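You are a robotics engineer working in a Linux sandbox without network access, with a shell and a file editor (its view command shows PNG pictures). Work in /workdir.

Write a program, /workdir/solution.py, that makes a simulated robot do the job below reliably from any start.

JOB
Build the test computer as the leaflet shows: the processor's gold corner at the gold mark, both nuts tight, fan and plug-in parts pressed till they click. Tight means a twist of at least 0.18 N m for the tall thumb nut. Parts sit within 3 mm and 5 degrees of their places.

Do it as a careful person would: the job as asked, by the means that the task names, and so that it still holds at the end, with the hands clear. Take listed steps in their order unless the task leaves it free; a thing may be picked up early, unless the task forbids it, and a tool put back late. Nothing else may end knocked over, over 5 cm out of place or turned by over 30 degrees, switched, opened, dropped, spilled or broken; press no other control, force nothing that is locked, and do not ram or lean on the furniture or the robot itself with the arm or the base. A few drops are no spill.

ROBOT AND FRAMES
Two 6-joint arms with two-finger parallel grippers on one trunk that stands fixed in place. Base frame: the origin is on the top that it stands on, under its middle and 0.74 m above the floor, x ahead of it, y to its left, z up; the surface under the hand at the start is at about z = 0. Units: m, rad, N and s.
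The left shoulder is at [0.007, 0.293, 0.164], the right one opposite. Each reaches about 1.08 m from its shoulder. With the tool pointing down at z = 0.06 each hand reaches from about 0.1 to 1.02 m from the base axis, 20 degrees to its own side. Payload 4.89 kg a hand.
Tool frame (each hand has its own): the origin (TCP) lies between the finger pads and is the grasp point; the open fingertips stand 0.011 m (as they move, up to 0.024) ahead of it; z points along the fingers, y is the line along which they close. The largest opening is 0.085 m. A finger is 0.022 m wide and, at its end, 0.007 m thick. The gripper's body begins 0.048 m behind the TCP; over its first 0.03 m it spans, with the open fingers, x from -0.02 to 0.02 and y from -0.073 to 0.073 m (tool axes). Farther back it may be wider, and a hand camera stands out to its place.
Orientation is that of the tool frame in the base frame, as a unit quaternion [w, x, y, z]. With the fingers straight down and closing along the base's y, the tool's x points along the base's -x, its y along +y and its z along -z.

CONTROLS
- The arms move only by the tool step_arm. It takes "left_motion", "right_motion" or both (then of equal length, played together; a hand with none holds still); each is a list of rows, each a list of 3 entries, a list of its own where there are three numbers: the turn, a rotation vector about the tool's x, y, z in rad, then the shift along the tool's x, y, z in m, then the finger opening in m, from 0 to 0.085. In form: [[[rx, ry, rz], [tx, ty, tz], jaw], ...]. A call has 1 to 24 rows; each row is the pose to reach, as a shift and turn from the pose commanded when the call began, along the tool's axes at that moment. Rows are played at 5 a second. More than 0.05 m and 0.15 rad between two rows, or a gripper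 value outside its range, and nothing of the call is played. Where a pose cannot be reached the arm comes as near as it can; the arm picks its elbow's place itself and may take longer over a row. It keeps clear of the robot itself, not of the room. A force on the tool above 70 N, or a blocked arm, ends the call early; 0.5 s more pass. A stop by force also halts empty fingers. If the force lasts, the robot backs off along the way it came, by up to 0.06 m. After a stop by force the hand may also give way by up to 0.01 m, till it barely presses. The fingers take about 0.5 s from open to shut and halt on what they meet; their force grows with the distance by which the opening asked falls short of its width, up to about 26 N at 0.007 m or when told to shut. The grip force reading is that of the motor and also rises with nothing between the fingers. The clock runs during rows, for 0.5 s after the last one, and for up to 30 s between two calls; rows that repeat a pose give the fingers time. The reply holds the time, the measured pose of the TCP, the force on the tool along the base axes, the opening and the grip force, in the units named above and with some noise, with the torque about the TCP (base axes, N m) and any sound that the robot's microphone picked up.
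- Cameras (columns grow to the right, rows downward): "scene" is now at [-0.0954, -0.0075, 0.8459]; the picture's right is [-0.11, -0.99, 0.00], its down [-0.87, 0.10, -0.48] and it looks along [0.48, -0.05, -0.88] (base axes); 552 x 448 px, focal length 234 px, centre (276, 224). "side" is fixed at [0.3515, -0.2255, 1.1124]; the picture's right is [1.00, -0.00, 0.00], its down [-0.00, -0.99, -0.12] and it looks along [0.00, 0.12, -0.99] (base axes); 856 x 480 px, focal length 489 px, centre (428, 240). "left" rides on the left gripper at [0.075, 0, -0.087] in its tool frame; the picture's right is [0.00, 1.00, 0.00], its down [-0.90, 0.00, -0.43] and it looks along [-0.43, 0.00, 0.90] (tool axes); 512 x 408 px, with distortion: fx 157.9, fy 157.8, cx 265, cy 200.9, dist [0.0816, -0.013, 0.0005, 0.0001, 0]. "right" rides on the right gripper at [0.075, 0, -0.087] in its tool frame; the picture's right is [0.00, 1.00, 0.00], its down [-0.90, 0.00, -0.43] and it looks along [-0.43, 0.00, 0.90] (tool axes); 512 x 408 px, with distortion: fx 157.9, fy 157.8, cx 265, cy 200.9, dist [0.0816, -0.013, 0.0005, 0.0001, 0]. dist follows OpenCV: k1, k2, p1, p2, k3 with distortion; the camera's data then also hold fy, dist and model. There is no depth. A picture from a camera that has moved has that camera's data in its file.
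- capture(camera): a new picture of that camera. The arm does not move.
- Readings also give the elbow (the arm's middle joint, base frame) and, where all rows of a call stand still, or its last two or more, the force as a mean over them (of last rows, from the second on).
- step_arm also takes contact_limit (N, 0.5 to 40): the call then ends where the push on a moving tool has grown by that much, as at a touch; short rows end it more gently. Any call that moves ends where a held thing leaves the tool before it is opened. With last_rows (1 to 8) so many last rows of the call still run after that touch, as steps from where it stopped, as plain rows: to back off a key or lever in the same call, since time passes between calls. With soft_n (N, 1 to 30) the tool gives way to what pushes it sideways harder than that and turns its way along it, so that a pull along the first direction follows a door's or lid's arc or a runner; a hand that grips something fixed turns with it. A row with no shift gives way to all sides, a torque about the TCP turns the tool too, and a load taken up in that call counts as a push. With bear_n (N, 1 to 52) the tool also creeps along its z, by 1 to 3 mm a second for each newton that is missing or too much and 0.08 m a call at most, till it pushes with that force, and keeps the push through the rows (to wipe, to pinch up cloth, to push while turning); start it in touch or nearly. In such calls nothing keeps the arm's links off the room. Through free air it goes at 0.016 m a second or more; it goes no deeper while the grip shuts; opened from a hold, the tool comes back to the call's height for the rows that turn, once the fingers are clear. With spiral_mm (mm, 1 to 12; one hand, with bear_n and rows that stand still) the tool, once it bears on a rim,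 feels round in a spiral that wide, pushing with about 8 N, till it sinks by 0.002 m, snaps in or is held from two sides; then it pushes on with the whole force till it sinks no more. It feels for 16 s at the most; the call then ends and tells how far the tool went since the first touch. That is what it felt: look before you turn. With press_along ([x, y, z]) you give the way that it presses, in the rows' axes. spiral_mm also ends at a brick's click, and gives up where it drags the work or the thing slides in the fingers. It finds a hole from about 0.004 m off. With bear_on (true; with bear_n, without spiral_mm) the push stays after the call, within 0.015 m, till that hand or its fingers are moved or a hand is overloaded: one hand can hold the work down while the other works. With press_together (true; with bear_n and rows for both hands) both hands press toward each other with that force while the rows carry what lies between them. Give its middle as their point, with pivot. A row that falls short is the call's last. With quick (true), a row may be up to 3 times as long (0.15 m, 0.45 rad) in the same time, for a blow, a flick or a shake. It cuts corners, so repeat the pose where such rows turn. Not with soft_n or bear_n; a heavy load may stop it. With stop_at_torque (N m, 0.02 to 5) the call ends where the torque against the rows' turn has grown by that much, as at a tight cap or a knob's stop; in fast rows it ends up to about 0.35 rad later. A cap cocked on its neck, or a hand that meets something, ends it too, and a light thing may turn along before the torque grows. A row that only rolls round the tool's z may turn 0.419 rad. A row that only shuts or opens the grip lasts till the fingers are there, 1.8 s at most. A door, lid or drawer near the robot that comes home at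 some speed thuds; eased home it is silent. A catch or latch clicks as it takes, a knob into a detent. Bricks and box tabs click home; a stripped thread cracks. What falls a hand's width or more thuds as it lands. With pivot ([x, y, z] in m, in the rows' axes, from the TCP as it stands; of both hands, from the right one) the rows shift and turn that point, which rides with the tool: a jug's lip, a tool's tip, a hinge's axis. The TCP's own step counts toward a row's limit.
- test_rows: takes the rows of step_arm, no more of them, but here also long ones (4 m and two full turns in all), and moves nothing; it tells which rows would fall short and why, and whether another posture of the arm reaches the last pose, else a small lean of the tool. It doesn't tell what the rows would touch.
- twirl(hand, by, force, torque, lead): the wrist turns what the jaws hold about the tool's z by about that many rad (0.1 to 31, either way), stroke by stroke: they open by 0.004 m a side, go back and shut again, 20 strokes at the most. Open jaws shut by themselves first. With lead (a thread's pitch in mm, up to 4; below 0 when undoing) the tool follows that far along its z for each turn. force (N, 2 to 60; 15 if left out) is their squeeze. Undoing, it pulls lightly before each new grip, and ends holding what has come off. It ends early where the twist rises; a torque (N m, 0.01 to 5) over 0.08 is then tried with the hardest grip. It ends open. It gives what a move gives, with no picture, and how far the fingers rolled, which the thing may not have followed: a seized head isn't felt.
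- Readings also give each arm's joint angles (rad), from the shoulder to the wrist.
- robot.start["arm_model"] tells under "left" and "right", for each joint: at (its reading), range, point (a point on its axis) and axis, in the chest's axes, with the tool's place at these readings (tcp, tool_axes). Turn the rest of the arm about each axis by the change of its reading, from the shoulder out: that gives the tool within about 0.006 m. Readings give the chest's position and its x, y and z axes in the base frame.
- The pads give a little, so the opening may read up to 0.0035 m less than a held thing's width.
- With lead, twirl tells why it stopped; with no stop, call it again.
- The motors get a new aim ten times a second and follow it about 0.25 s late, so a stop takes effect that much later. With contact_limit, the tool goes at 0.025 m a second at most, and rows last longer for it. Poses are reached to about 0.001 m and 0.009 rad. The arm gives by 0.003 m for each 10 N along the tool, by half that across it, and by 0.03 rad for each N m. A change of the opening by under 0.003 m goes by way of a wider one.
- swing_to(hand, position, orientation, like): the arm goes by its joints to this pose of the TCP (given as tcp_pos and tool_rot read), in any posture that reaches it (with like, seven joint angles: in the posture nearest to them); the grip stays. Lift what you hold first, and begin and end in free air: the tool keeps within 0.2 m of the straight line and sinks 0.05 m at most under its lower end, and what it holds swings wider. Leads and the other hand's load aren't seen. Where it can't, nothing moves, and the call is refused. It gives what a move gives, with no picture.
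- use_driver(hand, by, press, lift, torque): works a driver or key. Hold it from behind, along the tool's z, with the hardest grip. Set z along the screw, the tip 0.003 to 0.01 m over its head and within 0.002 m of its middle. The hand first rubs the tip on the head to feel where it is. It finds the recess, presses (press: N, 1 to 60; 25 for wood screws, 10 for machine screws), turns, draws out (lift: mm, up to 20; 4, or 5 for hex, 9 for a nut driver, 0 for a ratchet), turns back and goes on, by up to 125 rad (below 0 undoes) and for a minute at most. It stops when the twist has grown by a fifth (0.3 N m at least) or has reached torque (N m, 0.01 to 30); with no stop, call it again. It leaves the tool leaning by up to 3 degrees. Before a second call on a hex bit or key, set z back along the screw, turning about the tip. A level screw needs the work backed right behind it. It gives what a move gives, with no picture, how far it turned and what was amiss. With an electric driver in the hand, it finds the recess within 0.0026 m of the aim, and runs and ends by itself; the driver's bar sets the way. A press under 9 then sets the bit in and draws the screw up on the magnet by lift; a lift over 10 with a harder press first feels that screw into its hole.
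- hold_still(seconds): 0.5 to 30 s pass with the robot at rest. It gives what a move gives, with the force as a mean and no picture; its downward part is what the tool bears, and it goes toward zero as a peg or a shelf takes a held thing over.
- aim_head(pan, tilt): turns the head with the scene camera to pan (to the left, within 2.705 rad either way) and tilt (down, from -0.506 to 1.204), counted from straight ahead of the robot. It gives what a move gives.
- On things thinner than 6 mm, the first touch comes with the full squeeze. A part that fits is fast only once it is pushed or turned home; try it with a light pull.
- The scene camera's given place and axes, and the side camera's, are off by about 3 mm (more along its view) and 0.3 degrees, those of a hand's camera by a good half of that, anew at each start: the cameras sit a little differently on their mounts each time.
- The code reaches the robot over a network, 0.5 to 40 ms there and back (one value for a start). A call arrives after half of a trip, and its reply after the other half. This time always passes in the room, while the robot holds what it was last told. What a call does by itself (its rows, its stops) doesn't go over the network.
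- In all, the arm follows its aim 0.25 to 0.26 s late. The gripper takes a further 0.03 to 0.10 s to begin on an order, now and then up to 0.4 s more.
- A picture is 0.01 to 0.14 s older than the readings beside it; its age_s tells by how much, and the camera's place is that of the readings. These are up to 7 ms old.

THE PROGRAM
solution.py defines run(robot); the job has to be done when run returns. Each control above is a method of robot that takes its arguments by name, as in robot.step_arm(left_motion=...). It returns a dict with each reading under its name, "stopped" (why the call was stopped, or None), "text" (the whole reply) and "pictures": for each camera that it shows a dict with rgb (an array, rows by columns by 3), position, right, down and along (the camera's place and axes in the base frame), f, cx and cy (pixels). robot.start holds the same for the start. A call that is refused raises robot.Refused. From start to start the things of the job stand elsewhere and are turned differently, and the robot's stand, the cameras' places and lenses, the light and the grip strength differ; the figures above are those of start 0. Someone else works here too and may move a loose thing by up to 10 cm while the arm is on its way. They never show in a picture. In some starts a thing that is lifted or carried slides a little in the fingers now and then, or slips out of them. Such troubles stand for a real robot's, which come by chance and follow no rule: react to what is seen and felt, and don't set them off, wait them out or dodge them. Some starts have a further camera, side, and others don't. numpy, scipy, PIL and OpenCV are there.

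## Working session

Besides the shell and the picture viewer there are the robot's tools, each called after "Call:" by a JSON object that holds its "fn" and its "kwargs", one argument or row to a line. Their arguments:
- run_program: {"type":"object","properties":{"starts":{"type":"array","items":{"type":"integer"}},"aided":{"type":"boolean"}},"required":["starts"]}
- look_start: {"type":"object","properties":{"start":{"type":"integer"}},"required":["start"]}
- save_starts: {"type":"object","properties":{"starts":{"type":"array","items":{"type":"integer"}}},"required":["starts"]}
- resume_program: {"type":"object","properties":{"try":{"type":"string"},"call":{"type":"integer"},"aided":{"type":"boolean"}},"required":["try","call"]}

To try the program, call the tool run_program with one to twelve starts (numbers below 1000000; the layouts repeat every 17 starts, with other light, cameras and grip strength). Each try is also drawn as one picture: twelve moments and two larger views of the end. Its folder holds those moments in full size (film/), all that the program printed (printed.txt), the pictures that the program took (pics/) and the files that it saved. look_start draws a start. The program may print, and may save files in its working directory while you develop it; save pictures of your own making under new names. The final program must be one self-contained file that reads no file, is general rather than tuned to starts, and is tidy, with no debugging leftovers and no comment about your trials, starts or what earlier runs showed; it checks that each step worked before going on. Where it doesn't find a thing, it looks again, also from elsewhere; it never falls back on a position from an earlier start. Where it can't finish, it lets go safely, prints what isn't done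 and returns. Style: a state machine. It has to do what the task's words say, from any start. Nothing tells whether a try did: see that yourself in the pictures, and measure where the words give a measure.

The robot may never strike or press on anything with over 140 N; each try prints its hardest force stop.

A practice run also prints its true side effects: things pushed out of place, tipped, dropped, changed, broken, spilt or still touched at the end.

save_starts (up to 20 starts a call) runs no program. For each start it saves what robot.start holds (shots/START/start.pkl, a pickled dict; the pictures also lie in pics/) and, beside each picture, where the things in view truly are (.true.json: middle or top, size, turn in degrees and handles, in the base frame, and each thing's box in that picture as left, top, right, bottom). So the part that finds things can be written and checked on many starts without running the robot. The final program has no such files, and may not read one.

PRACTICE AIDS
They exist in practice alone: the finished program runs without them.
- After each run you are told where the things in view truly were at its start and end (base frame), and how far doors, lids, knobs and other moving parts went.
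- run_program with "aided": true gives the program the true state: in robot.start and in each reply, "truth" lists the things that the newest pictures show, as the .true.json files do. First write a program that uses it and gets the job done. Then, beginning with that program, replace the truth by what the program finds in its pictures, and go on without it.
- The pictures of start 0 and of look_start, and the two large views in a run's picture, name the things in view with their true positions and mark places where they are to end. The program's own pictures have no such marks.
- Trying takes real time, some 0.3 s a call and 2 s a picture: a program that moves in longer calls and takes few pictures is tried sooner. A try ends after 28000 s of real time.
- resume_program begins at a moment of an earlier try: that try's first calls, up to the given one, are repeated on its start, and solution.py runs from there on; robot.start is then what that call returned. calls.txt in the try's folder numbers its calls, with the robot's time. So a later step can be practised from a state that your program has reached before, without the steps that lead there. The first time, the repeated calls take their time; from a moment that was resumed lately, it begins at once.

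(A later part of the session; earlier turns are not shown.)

```bash
cd /workdir && cat src/a_geometry.py src/b_shape.py src/c_view.py
```

```text
import functools
import itertools

import cv2
import numpy as np
from scipy import ndimage
from scipy.spatial.transform import Rotation

# ----------------------------------------------------------------------------
# Poses and solids
# ----------------------------------------------------------------------------

X, Y, Z = np.eye(3)
SAME = np.eye(4)


def frame(rot=None, at=(0, 0, 0)):
    pose = np.eye(4)
    if rot is not None:
        pose[:3, :3] = rot
    pose[:3, 3] = at
    return pose


def shift(x, y, z):
    return frame(None, (x, y, z))


def turn(axis, degrees):
    return frame(cv2.Rodrigues(np.radians(degrees) * np.asarray(axis, float))[0])


def twist(six):
    """The pose for a shift (mm) and a rotation vector (degrees)."""
    return frame(cv2.Rodrigues(np.radians(six[3:6]))[0], six[:3])


def untwist(pose):
    return np.r_[pose[:3, 3], Rotation.from_matrix(pose[:3, :3]).as_rotvec(degrees=True)]


def inverse(pose):
    return frame(pose[:3, :3].T, -pose[:3, :3].T @ pose[:3, 3])


def carry(pose, points):
    return np.asarray(points, float) @ pose[:3, :3].T + pose[:3, 3]


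def raised(pose, height):
    return shift(0, 0, height) @ pose


def nudged(pose, six):
    """The pose shifted, and turned about its own origin, along the base axes."""
    step = twist(np.asarray(six, float))
    return frame(step[:3, :3] @ pose[:3, :3], pose[:3, 3] + step[:3, 3])


def difference(pose, other):
    """The six numbers by which other must be nudged to become pose."""
    return untwist(frame(pose[:3, :3] @ other[:3, :3].T, pose[:3, 3] - other[:3, 3]))


def apart(pose, other):
    """Distance (mm) and angle (degrees) between two poses."""
    six = difference(pose, other)
    return norm(six[:3]), norm(six[3:])


def norm(vectors):
    return np.linalg.norm(vectors, axis=-1)


def unit(vectors):
    vectors = np.asarray(vectors, float)
    return vectors / np.maximum(norm(vectors), 1e-9)[..., None]


def axes_from(z_axis, y_hint):
    x_axis = unit(np.cross(y_hint, z_axis))
    return np.column_stack([x_axis, np.cross(unit(z_axis), x_axis), unit(z_axis)])


def spread(low, high, step):
    """Evenly spaced cell middles from low to high."""
    count = max(1, int(round((high - low) / step)))
    return low + (np.arange(count) + 0.5) * (high - low) / count


class Boxes:
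    """Oriented boxes, for clearance and line-of-sight tests."""

    def __init__(self, poses=(), halves=()):
        self.poses = np.asarray(poses, float).reshape(-1, 4, 4)
        self.halves = np.asarray(halves, float).reshape(-1, 3)

    def __add__(self, other):
        return Boxes(np.concatenate([self.poses, other.poses]), np.concatenate([self.halves, other.halves]))

    def __len__(self):
        return len(self.halves)

    def __getitem__(self, which):
        return Boxes(self.poses[which], self.halves[which])

    def at(self, pose):
        return Boxes(pose @ self.poses, self.halves)

    def grown(self, margin):
        return Boxes(self.poses, self.halves + margin)

    def bounds(self):
        reach = np.einsum("nij,nj->ni", abs(self.poses[:, :3, :3]), self.halves)
        return self.poses[:, :3, 3] - reach, self.poses[:, :3, 3] + reach

    def near(self, point, radius):
        return self[self.distances(np.array([point], float))[0] < radius]

    def local(self, points):
        return np.einsum("pni,nij->pnj", points[:, None] - self.poses[:, :3, 3], self.poses[:, :3, :3], optimize=True)

    def distances(self, points):
        """Signed distance of each point to each box."""
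        outside = abs(self.local(points)) - self.halves
        return norm(np.maximum(outside, 0)) + np.minimum(outside.max(-1), 0)

    def crossed(self, points, eye):
        """For each point and box: does the box cut the line from the point to the eye?"""
        start = self.local(points)
        way = self.local(np.array([eye], float)) - start
        way[abs(way) < 1e-9] = 1e-9
        first, second = (-self.halves - start) / way, (self.halves - start) / way
        enter, leave = np.minimum(first, second).max(-1), np.maximum(first, second).min(-1)
        return (enter < leave) & (leave > 0) & (enter < 1)

    def corners(self):
        signs = np.array(list(itertools.product((-1, 1), repeat=3)))
        return (signs * self.halves[:, None]) @ self.poses[:, :3, :3].transpose(0, 2, 1) + self.poses[:, None, :3, 3]

    def gap(self, other, far=30.0):
        """A lower bound of the clearance between two sets of boxes; negative where they overlap."""
        (low, high), (other_low, other_high) = self.bounds(), other.bounds()
        rough = np.maximum(low[:, None] - other_high, other_low - high[:, None]).max(-1, initial=-1e9)
        mine, theirs = np.nonzero(rough < far)
        if not len(mine):
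            return far
        one, two = self.poses[mine, :3, :3].transpose(0, 2, 1), other.poses[theirs, :3, :3].transpose(0, 2, 1)
        skew = np.cross(one[:, :, None], two[:, None]).reshape(-1, 9, 3)
        axes = np.concatenate([one, two, np.where(norm(skew)[..., None] > 1e-3, unit(skew), Z)], 1)
        between = self.poses[mine, :3, 3] - other.poses[theirs, :3, 3]
        gaps = (abs(axes @ between[..., None]) - abs(axes @ one.transpose(0, 2, 1)) @ self.halves[mine, :, None]
                - abs(axes @ two.transpose(0, 2, 1)) @ other.halves[theirs, :, None])
        return min(far, np.maximum(gaps.max((1, 2)), rough[mine, theirs]).min())


def block(xs, ys, zs):
    """One box between the given limits."""
    limits = np.array([xs, ys, zs], float)
    return Boxes(frame(None, limits.mean(1)), abs(limits[:, 1] - limits[:, 0]) / 2)


def beam(start, end, half_x, half_y, extra=0.0, y_hint=None):
    """One box from start to end, longer by extra at both ends."""
    start, end = np.asarray(start, float), np.asarray(end, float)
    if y_hint is None:
        y_hint = np.eye(3)[np.argmin(abs(end - start))]
    return Boxes(frame(axes_from(end - start, y_hint), (start + end) / 2), (half_x, half_y, norm(end - start) / 2 + extra))


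def rod(start, end, radius):
    """Boxes that fill a cylinder."""
    one = beam(start, end, radius * 0.97, radius * 0.42)
    return Boxes([one.poses[0] @ turn(Z, angle) for angle in (0, 45, 90, 135)], [one.halves[0]] * 4)


def total(many):
    return sum(many, Boxes())


# Colours as the logarithms of red and blue over green, with the grey of the kitting board as neutral.
HUES = [(-0.5, -0.32), (0.62, -0.02), (-0.27, 0.44), (-0.56, 0.33), (0.47, -0.45), (0.13, -0.5), (0.33, 0.08), (-0.28, 0.22), (0, 0)]
GREEN, RED, BLUE, CYAN, COPPER, GOLD, PINK, TABLE, GREY, DARK, METAL = range(11)
DIRECTIONS = np.array([(np.sqrt(1 - z * z) * np.cos(2.4 * k), np.sqrt(1 - z * z) * np.sin(2.4 * k), z)
                       for k, z in enumerate(spread(-1, 1, 0.0125))], np.float32)


class Shape:
    """The model of a thing: solids, with points along their edges and on their coloured faces."""

    def __init__(self, step=2.0, face_step=2.5):
        self.step, self.face_step = step, face_step
        self.boxes = Boxes()
        self.edges = np.zeros((0, 16))  # point, tangent, two face normals, round side?, solid, weight, exact?
        self.faces = np.zeros((0, 9))   # point, normal, area, colour, solid
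        self.prints = []                # grids of points, with their normals

    def _edge(self, start, end, one, two, weight, rounded=False, exact=True):
        start, end = np.asarray(start, float), np.asarray(end, float)
        if weight:
            length = norm(end - start)
            points = start + spread(0, 1, self.step / length)[:, None] * (end - start)
            rest = np.r_[unit(end - start), one, two, rounded, len(self.boxes) - 1, weight * length / len(points), exact]
            self.edges = np.vstack([self.edges, np.c_[points, np.tile(rest, (len(points), 1))]])

    def _face(self, points, normals, area, colour):
        if colour is not None:
            rest = np.tile([area / len(points), colour, len(self.boxes) - 1], (len(points), 1))
            self.faces = np.vstack([self.faces, np.c_[points, np.broadcast_to(normals, points.shape), rest]])

    def box(self, xs, ys, zs, colour=None, weight=1.0):
        self.boxes += block(xs, ys, zs)
        middle, half = self.boxes.poses[-1, :3, 3], self.boxes.halves[-1]
        for k in range(3):
            along, one, two = np.eye(3)[[k, k - 1, k - 2]]
            for a, b in itertools.product((-1, 1), repeat=2):
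                base = middle + half * (a * one + b * two)
                self._edge(base - half * along, base + half * along, a * one, b * two, weight)
            grid = np.array([a * one + b * two for a in spread(-half[k - 1], half[k - 1], self.face_step)
                             for b in spread(-half[k - 2], half[k - 2], self.face_step)])
            for side in (-1, 1):
                self._face(middle + side * half * along + grid, side * along, 4 * half[k - 1] * half[k - 2], colour)
        return self

    def cylinder(self, x, y, radius, zs, colour=None, weight=1.0):
        self.boxes += block((x - 0.9 * radius, x + 0.9 * radius), (y - 0.9 * radius, y + 0.9 * radius), zs)
        angles = spread(0, 2 * np.pi, 2 * np.pi / (32 if radius > 4 else 16))
        outward = np.c_[np.cos(angles), np.sin(angles), 0 * angles]
        for one, two in zip(outward, np.roll(outward, 1, 0)):
            foot = (x, y, 0) + radius * unit(one + two)
            self._edge(foot + zs[0] * Z, foot + zs[1] * Z, one, two, weight, rounded=True)
        angles = spread(0, 2 * np.pi, min(self.face_step / radius, 1.0))
        outward = np.c_[np.cos(angles), np.sin(angles), 0 * angles]
        heights = spread(*zs, self.face_step)
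        self._face(np.vstack([(x, y, z) + radius * outward for z in heights]), np.tile(outward, (len(heights), 1)),
                   2 * np.pi * radius * (zs[1] - zs[0]), colour)
        count = max(1, int(np.pi * (radius / self.face_step) ** 2))
        angles, radii = 2.4 * np.arange(count), radius * np.sqrt((np.arange(count) + 0.3) / (count + 0.5))
        for z, side in zip(zs, (-1, 1)):
            self.ring(x, y, z, radius, side, weight, rim=True)
            self._face(np.c_[x + radii * np.cos(angles), y + radii * np.sin(angles), np.full(count, z)],
                       side * Z, np.pi * radius ** 2, colour)
        return self

    def ring(self, x, y, z, radius, side=1, weight=1.0, rim=False):
        """A circle on a face that looks along side * z."""
        for angle in spread(0, 2 * np.pi, min(self.step / radius, 0.6)):
            outward = np.array([np.cos(angle), np.sin(angle), 0])
            point, half = (x, y, z) + radius * outward, np.cross(Z, outward) * min(self.step, 0.6 * radius) / 2
            self._edge(point - half, point + half, side * Z, outward if rim else side * Z, weight)
        return self

    def paint(self, xs, ys, zs, colour, weight=1.0):
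        """Give the faces within these limits another colour."""
        inside = block(xs, ys, zs).distances(self.faces[:, :3])[:, 0] <= 0
        self.faces[inside, 6] *= weight
        self.faces[inside, 7] = colour
        return self

    def hatch(self, xs, ys, z):
        """Close lines along y on a face that looks up: they tell what the thing is, but not exactly where."""
        for k, x in enumerate(spread(*xs, 0.4)):
            y = np.interp(0.618 * k % 1, (0, 1), ys)
            self._edge((x, y - 1, z), (x, y + 1, z), Z, Z, 1.2, exact=False)
        return self

    def outline(self, xs, ys, zs, normal=Z):
        """A rectangle drawn on a face."""
        corners = np.unique(list(itertools.product(xs, ys, zs)), axis=0)[[0, 1, 3, 2]]
        for start, end in zip(corners, np.roll(corners, 1, 0)):
            self._edge(start, end, normal, normal, 1.0)
        return self

    def lettering(self, xs, ys, zs, normal):
        """Print on a face, by which the thing's sides can be told apart."""
        lines = [np.arange(limits[0], limits[-1] + 0.1, 1.5) for limits in (xs, ys, zs)]
        self.prints.append((np.stack(np.meshgrid(*lines, indexing="ij"), -1).squeeze(), normal))
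        return self

    def _unhidden(self, points, solids, eye):
        crossed = self.boxes.crossed(points + 0.05 * unit(eye - points), eye)
        return ~(crossed & (np.arange(len(self.boxes)) != solids[:, None])).any(1)

    def edges_from(self, eye):
        """The edge points that can be seen from eye (in the shape's frame)."""
        sight = unit(eye - self.edges[:, :3])
        one, two = (sight * self.edges[:, 6:9]).sum(1), (sight * self.edges[:, 9:12]).sum(1)
        edges = self.edges[np.where(self.edges[:, 12] > 0, one * two < 0, np.maximum(one, two) > 0.03)]
        return edges[self._unhidden(edges[:, :3], edges[:, 13], eye)]

    def faces_from(self, eye):
        """The face points that can be seen from eye, with the area that they show."""
        facing = (unit(eye - self.faces[:, :3]) * self.faces[:, 3:6]).sum(1)
        faces = self.faces[facing > 0.05]
        faces[:, 6] *= facing[facing > 0.05]
        return faces[self._unhidden(faces[:, :3], faces[:, 8], eye)]

    def size(self):
        low, high = self.boxes.bounds()
        return high.max(0) - low.min(0)

    def middle(self):
        return self.boxes.bounds()[0].min(0) + self.size / 2

    def colour(self):
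        return np.bincount(self.faces[:, 7].astype(int), self.faces[:, 6]).argmax()

    @functools.lru_cache(maxsize=None)
    def sketch(self, direction, count):
        """As seen from one of the directions: so many points on edges, beside those along the edges, on faces and
        round the outline; the colours of the face points; the length of the edges and the area of the faces."""
        sight = DIRECTIONS[direction]
        eye = self.middle + sight * (170 + max(self.size) / 2)
        edges, faces = self.edges_from(eye), self.faces_from(eye)
        outside = np.concatenate([edges[:, :3] + side * unit(np.cross(edges[:, 3:6], sight)) for side in (-5, 5)])
        outside = outside[~self.boxes.grown(2.5).crossed(2 * outside - eye, eye).any(1)]
        # The far edges of a face that is seen almost edge-on merge with its near ones.
        distinct = np.clip(np.maximum(edges[:, 6:9] @ sight, edges[:, 9:12] @ sight) / 0.3 + 2 * edges[:, 12], 0.05, 1)
        sums = [np.cumsum(distinct * edges[:, 14] * norm(np.cross(edges[:, 3:6], sight))), np.cumsum(faces[:, 6]), np.arange(len(outside))]
        edges, faces, outside = (points[np.searchsorted(upto, spread(0, 1, 1 / count) * upto[-1])]
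                                 for points, upto in zip((edges, faces, outside), sums))
        points = np.r_[edges[:, :3], edges[:, :3] + edges[:, 3:6], faces[:, :3], outside[::2]].T.astype(np.float32)
        return points, faces[:, 7].astype(np.int32), sums[0][-1], sums[1][-1]


# ----------------------------------------------------------------------------
# The hand
# ----------------------------------------------------------------------------

WIDE = 85.0
DOWN = turn(Y, 180)
MOUNT = shift(75, 0, -87) @ turn(Y, -25.52) @ turn(Z, 90)
PALM = (block((-12, 12), (-22, 22), (-70, -48)) + block((-19, 19), (-40, 40), (-100, -66))
        + rod((0, 0, -150), (0, 0, -97), 39) + block((-59, -33), (-18, 18), (-119, -83)))
CAMERA_BODY = (block((-21, 21), (-16, 16), (-26, 3)).at(MOUNT) + beam((30, 0, -135), (80, 0, -105), 7, 8, y_hint=Y))


def tip_depth(opening):
    """How far the fingertips stand ahead of the TCP."""
    return np.sqrt(57.5 ** 2 - (37 - (WIDE - opening) / 2) ** 2) - 33


def fingers(opening):
    """The pads and their backs."""
    tip, half = tip_depth(opening), opening / 2
    one = (block((-11, 11), (half, half + 7.2), (tip - 38, tip)) + block((-8, 8), (half + 7, half + 11.6), (tip - 9, tip - 3.3))
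           + block((-8, 8), (half + 7, half + 13.1), (tip - 40, tip - 7.3)))
    return one + one.at(turn(Z, 180))


def fingertips(opening):
    return np.array([(11 * i, opening / 2 * j, tip_depth(opening)) for i in (-1, 1) for j in (-1, 1)])


def knuckles(opening):
    tip, half = tip_depth(opening), opening / 2
    swing = np.arcsin(37 / 57.5) - np.arcsin((37 - (WIDE - opening) / 2) / 57.5)
    elbow = np.array([0, 30.6 + 31.8 * np.cos(swing - 0.13), -83.5 + 31.8 * np.sin(swing - 0.13)])
    inner, outer = np.array([0, half + 7.7, tip - 44.5]), np.array([0, half + 25.7, tip - 51])
    one = (beam((0, 13.2, -77.5), inner, 6, 17.5, -3, X) + beam(elbow, outer, 6, 13.5, 5, X)
           + beam(inner, outer, 7.5, 10, 6, X) + beam((0, 30.6, -83.5), elbow, 7, 13.5, 6, X))
    return one + one.at(turn(Z, 180))


@functools.lru_cache(maxsize=200)
def hand_boxes(opening):
    return fingers(opening) + knuckles(opening) + PALM + CAMERA_BODY


# ----------------------------------------------------------------------------
# Pictures
# ----------------------------------------------------------------------------

CHANCE = np.random.default_rng(0)


class View:
    """A picture together with the place it was taken from."""

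    def __init__(self, picture, hand, tool, arms):
        self.rgb = picture["rgb"].astype(np.float32)
        self.focal = np.array([picture["f"], picture["fy"]])
        self.centre = np.array([picture["cx"], picture["cy"]])
        self.dist = np.asarray(picture["dist"], float)
        self.hand, self.tool = hand, tool
        # The fingers may stand behind a thing as well as before it; the rest of the robot just hides what it covers.
        self.fingers = fingers(hand.opening).grown(1.0).at(tool) + hand_boxes(round(hand.other.opening)).at(hand.other.tool)
        inner = np.pad(np.ones(np.subtract(self.rgb.shape[:2], 6), np.uint8), 3)
        self.free = self.masked(inner, (knuckles(hand.opening) + PALM[:6]).grown(1.0).at(tool) + arms)

    @property
    def pose(self):
        return self.tool @ self.hand.mount

    def masked(self, image, boxes):
        image = image.copy()
        cube = np.array([p for p in itertools.product(np.linspace(-1, 1, 7), repeat=3) if max(map(abs, p)) == 1])
        for pose, half in zip(boxes.poses, boxes.halves):
            local = carry(inverse(self.pose) @ pose, cube * half)
            local = local[norm(local[:, :2]) < 2.3 * local[:, 2]]
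            if len(local) > 2:
                cv2.fillConvexPoly(image, cv2.convexHull(self.pixels(local).round().astype(np.int32)), 0)
        return image

    @property
    def eye(self):
        return self.pose[:3, 3]

    def pixels(self, local):
        """Pixels of points given in the camera's frame."""
        flat = local[..., :2] / np.maximum(local[..., 2:], 1e-3)
        x, y = flat[..., 0], flat[..., 1]
        k1, k2, p1, p2, _ = self.dist
        square = np.minimum(x * x + y * y, 4.5)
        scale = 1 + square * (k1 + k2 * square)
        bent = np.stack([x * scale + p2 * square, y * scale + p1 * square], -1)
        bent += 2 * flat * np.clip(p2 * x + p1 * y, -0.01, 0.01)[..., None]
        return np.clip(bent * self.focal + self.centre, -5000, 5000)

    def cells(self, local):
        """Like pixels, but quick and rough: whole columns and rows, for coordinates that run along the second axis."""
        scale = 1 / np.maximum(local[:, 2], 1)
        x, y = local[:, 0] * scale, local[:, 1] * scale
        square = np.minimum(x * x + y * y, 4.5)
        scale = (1 + square * (float(self.dist[0]) + float(self.dist[1]) * square)) * float(self.focal.mean())
        x, y = x * scale + float(self.centre[0] + 0.5), y * scale + float(self.centre[1] + 0.5)
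        height, width = self.free.shape
        return x + 1j * y, np.clip(y, 0, height - 1).astype(np.int32) * width + np.clip(x, 0, width - 1).astype(np.int32)

    def project(self, points):
        return self.pixels(carry(inverse(self.pose), points))

    def rays(self, pixels):
        matrix = np.array([[self.focal[0], 0, self.centre[0]], [0, self.focal[1], self.centre[1]], [0, 0, 1]])
        flat = cv2.undistortPointsIter(np.asarray(pixels, float).reshape(-1, 1, 2), matrix, self.dist, None, None,
                                       (cv2.TERM_CRITERIA_COUNT, 25, 0)).reshape(-1, 2)
        return np.c_[flat, np.ones(len(flat))] @ self.pose[:3, :3].T

    def sample(self, image, pixels, how=cv2.INTER_LINEAR):
        flat = pixels.reshape(-1, 2).astype(np.float32)
        padded = np.vstack([flat, np.zeros((1024 - len(flat) % 1024, 2), np.float32)]).reshape(-1, 1024, 2)
        values = cv2.remap(image, padded, None, how)
        return values.reshape((-1,) + image.shape[2:])[:len(flat)].reshape(pixels.shape[:-1] + image.shape[2:])

    def sees(self, points, screens=None):
        """Which points lie in the picture with nothing known in front of them."""
        seen = self.sample(self.free, self.project(points), cv2.INTER_NEAREST) > 0
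        screens = self.fingers if screens is None else self.fingers + screens
        if len(screens) and seen.any():
            front = points[seen] + 0.5 * unit(self.eye - points[seen])
            seen[seen] = ~screens.crossed(front, self.eye).any(1)
        return seen

    def sees_well(self, point):
        return norm(point - self.eye) < 200 and unit(self.eye - point)[2] > 0.7 and self.sees(point[None])[0]

    def grey(self):
        """The colour of the pale things in a wide view."""
        pixels = self.rgb[self.free > 0]
        return np.median(pixels[pixels.min(1) > np.percentile(pixels.min(1), 75)], 0)

    def colours(self):
        """For each pixel, how well it has each of the colours."""
        rgb = cv2.GaussianBlur(self.rgb, (0, 0), 0.7) / self.hand.white.astype(np.float32) + 0.05
        red, blue = np.log(rgb[..., 0] / rgb[..., 1]), np.log(rgb[..., 2] / rgb[..., 1])
        squares = np.dstack([(red - one) ** 2 + (blue - two) ** 2 for one, two in HUES])
        shares = np.exp((squares.min(-1, keepdims=True) - squares) / 0.02)
        shares /= shares.sum(-1, keepdims=True)
        dark = np.clip((0.6 - rgb.max(-1)) / 0.2, 0, 1) * np.clip(1.6 - np.hypot(red, blue) / 0.22, 0, 1)
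        shares *= 1 - dark[..., None]
        return (np.dstack([shares, dark, shares[..., GREY] + dark]) * self.clear[..., None]).astype(np.float16)

    def clear(self):
        """Where no part of the robot is in the picture."""
        return self.masked(self.free, self.fingers)

    @functools.lru_cache(maxsize=64)
    def grain(self, blur):
        """The way that edges run near each pixel, as a complex number with the doubled angle."""
        across, down = (cv2.Sobel(self.rgb, cv2.CV_32F, *order) / 8 for order in ((1, 0), (0, 1)))
        field = ((down - 1j * across) ** 2).sum(-1)
        strength = np.sqrt(abs(field)) / (cv2.blur(self.rgb.mean(-1), (3, 3)) + 40)
        ridge = np.maximum(strength - 0.8 * cv2.GaussianBlur(strength, (0, 0), 2.0), 0)
        field *= self.clear * ridge / np.hypot(cv2.dilate(ridge, np.ones((5, 5))), 0.03) / (abs(field) + 1e-6)
        field = np.hypot(1, blur / 0.7) * ndimage.gaussian_filter(field, blur)
        return (field / np.maximum(abs(field), 1)).astype(np.complex64)

    def edges_across(self, pixels, normals, reach):
        """At half-pixel steps along each normal: how clear an edge lies there (0 to 1), and where exactly."""
        steps = np.arange(-np.ceil(reach) - 2, np.ceil(reach) + 2.1, 0.5)
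        line = pixels[:, None] + steps[:, None] * normals[:, None]
        sideways = normals[:, None, ::-1] * (0.8, -0.8)
        profile = sum(self.sample(self.rgb, line + k * sideways, cv2.INTER_CUBIC) for k in (-1, 0, 1)) / 3
        slope = norm(profile[:, 2:] - profile[:, :-2])
        before, middle, after = slope[:, :-2], slope[:, 1:-1], slope[:, 2:]
        contrast = middle / (profile[:, 2:-2].mean(-1) + 40)
        peaks = (middle >= before) & (middle > after)
        places = steps[2:-2] + peaks * 0.25 * (after - before) / np.maximum(2 * middle - before - after, 1e-6)
        return peaks * contrast ** 2 / (contrast ** 2 + 0.1 ** 2), places


def trace(view, shape, pose, reach, screens=None):
    """The visible edge points of a shape, their pixels, normals and lengths, and the picture's edges near them."""
    edges = shape.edges_from(carry(inverse(pose), view.eye))
    edges = edges[view.sees(carry(pose, edges[:, :3]), screens) & (edges[:, 15] > 0)]
    pixels = view.project(carry(pose, edges[:, :3]))
    along = view.project(carry(pose, edges[:, :3] + edges[:, 3:6])) - pixels
    normals = unit(along)[:, ::-1] * (1, -1)
    return edges[:, :3], pixels, normals, edges[:, 14] * norm(along), *view.edges_across(pixels, normals, reach)


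def consensus(clarity, slopes, lengths, numbers, slack, reach):
    """The change of the numbers for which most points land on an edge, lest each settle on a neighbouring one."""
    some = np.searchsorted(np.cumsum(lengths), spread(0, 1, 1 / min(len(lengths), 80 * len(numbers))) * lengths.sum())
    clarity, slopes = np.pad(clarity[some], ((0, 0), (2, 2))), slopes[some]
    scatter = np.linalg.cholesky(np.linalg.inv(slopes.T @ slopes / len(some) / reach ** 2 + np.diag(1 / slack ** 2)))
    width, crowd = clarity.shape[1], np.zeros((1, len(numbers)))
    for scale, blur in zip(np.geomspace(1.2, 0.25, 4 + len(numbers)), np.geomspace(1.8, 1.2, 4 + len(numbers))):
        steps = CHANCE.normal(size=(400, len(numbers))) * (CHANCE.random((400, len(numbers))) < 4 / len(numbers))
        crowd = np.r_[crowd, np.resize(crowd, steps.shape) + scale * CHANCE.uniform(0.2, 1, (400, 1)) * steps @ scatter.T]
        cells = np.clip(2 * crowd @ slopes.T + width / 2, 0, width - 1).astype(int) + width * np.arange(len(some))
        votes = 2.5 * blur * ndimage.gaussian_filter1d(clarity, blur, axis=1).take(cells).mean(1)
        crowd = crowd[np.argsort(0.008 * norm((numbers + crowd) / slack) ** 2 - votes)[:20]]
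    return crowd[0]


def adjust(sightings, local_pose, slack, reaches, screens=None):
    """Find the numbers for which the shapes' edges lie on the pictures' edges.

    sightings: pairs of a view and a shape; local_pose(numbers, view, shape): the shape in the camera's frame;
    slack: how far each number is expected to lie from zero; reaches: how many pixels to search in each round.
    Returns the numbers and the share of the edges that agree.
    """
    numbers, slack, agreement = np.zeros(len(slack)), np.asarray(slack, float), 0.0
    for reach in reaches:
        traces = [trace(view, shape, view.pose @ local_pose(numbers, view, shape), reach, screens) for view, shape in sightings]
        lengths, clarity, places = (np.concatenate([one[k] for one in traces]) for k in (3, 4, 5))
        if len(lengths) < 5:
            return numbers, 0.0
        slopes = np.array([np.concatenate([((view.pixels(carry(local_pose(step, view, shape), points)) - pixels) * normals).sum(1)
                                           for (view, shape), (points, pixels, normals, *_) in zip(sightings, traces)])
                           for step in numbers + 0.02 * np.eye(len(numbers))]).T / 0.02
        change = consensus(clarity, slopes, lengths, numbers, slack, reach) if reach > 2 else np.zeros(len(numbers))
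        for width in (1.2, 0.8, 0.55, 0.45):
            errors = places - (slopes @ change)[:, None]
            nearest = np.arange(len(places)), np.argmax(clarity * np.exp(-0.5 * (errors / 1.2) ** 2), 1)
            weights = lengths * clarity[nearest] / (1 + (errors[nearest] / width) ** 2) ** 2
            normal = slopes.T @ (slopes * weights[:, None]) + np.diag(1 / slack ** 2)
            change = np.linalg.solve(normal, slopes.T @ (places[nearest] * weights) - numbers / slack ** 2)
        numbers += change
        agreement = np.average(clarity[nearest] * np.exp(-0.5 * (errors[nearest] / 0.7) ** 2), weights=lengths)
    return numbers, agreement


def fit(shape, pose, views, slack, reaches, screens=None, pivot=None):
    """The pose near the given one at which a shape's edges match the views, and how well they agree.

    The slack is along the axes of the pivot; by default those are the base's axes at the shape's middle.
    """
    pivot = frame(None, carry(pose, shape.edges[:, :3].mean(0))) if pivot is None else pivot
    rest = inverse(pivot) @ pose
    seen_from = {view: inverse(view.pose) @ pivot for view in views}
    numbers, agreement = adjust([(view, shape) for view in views], lambda six, view, _: seen_from[view] @ twist(six) @ rest,
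                                slack, reaches, screens)
    return pivot @ twist(numbers) @ rest, agreement
```

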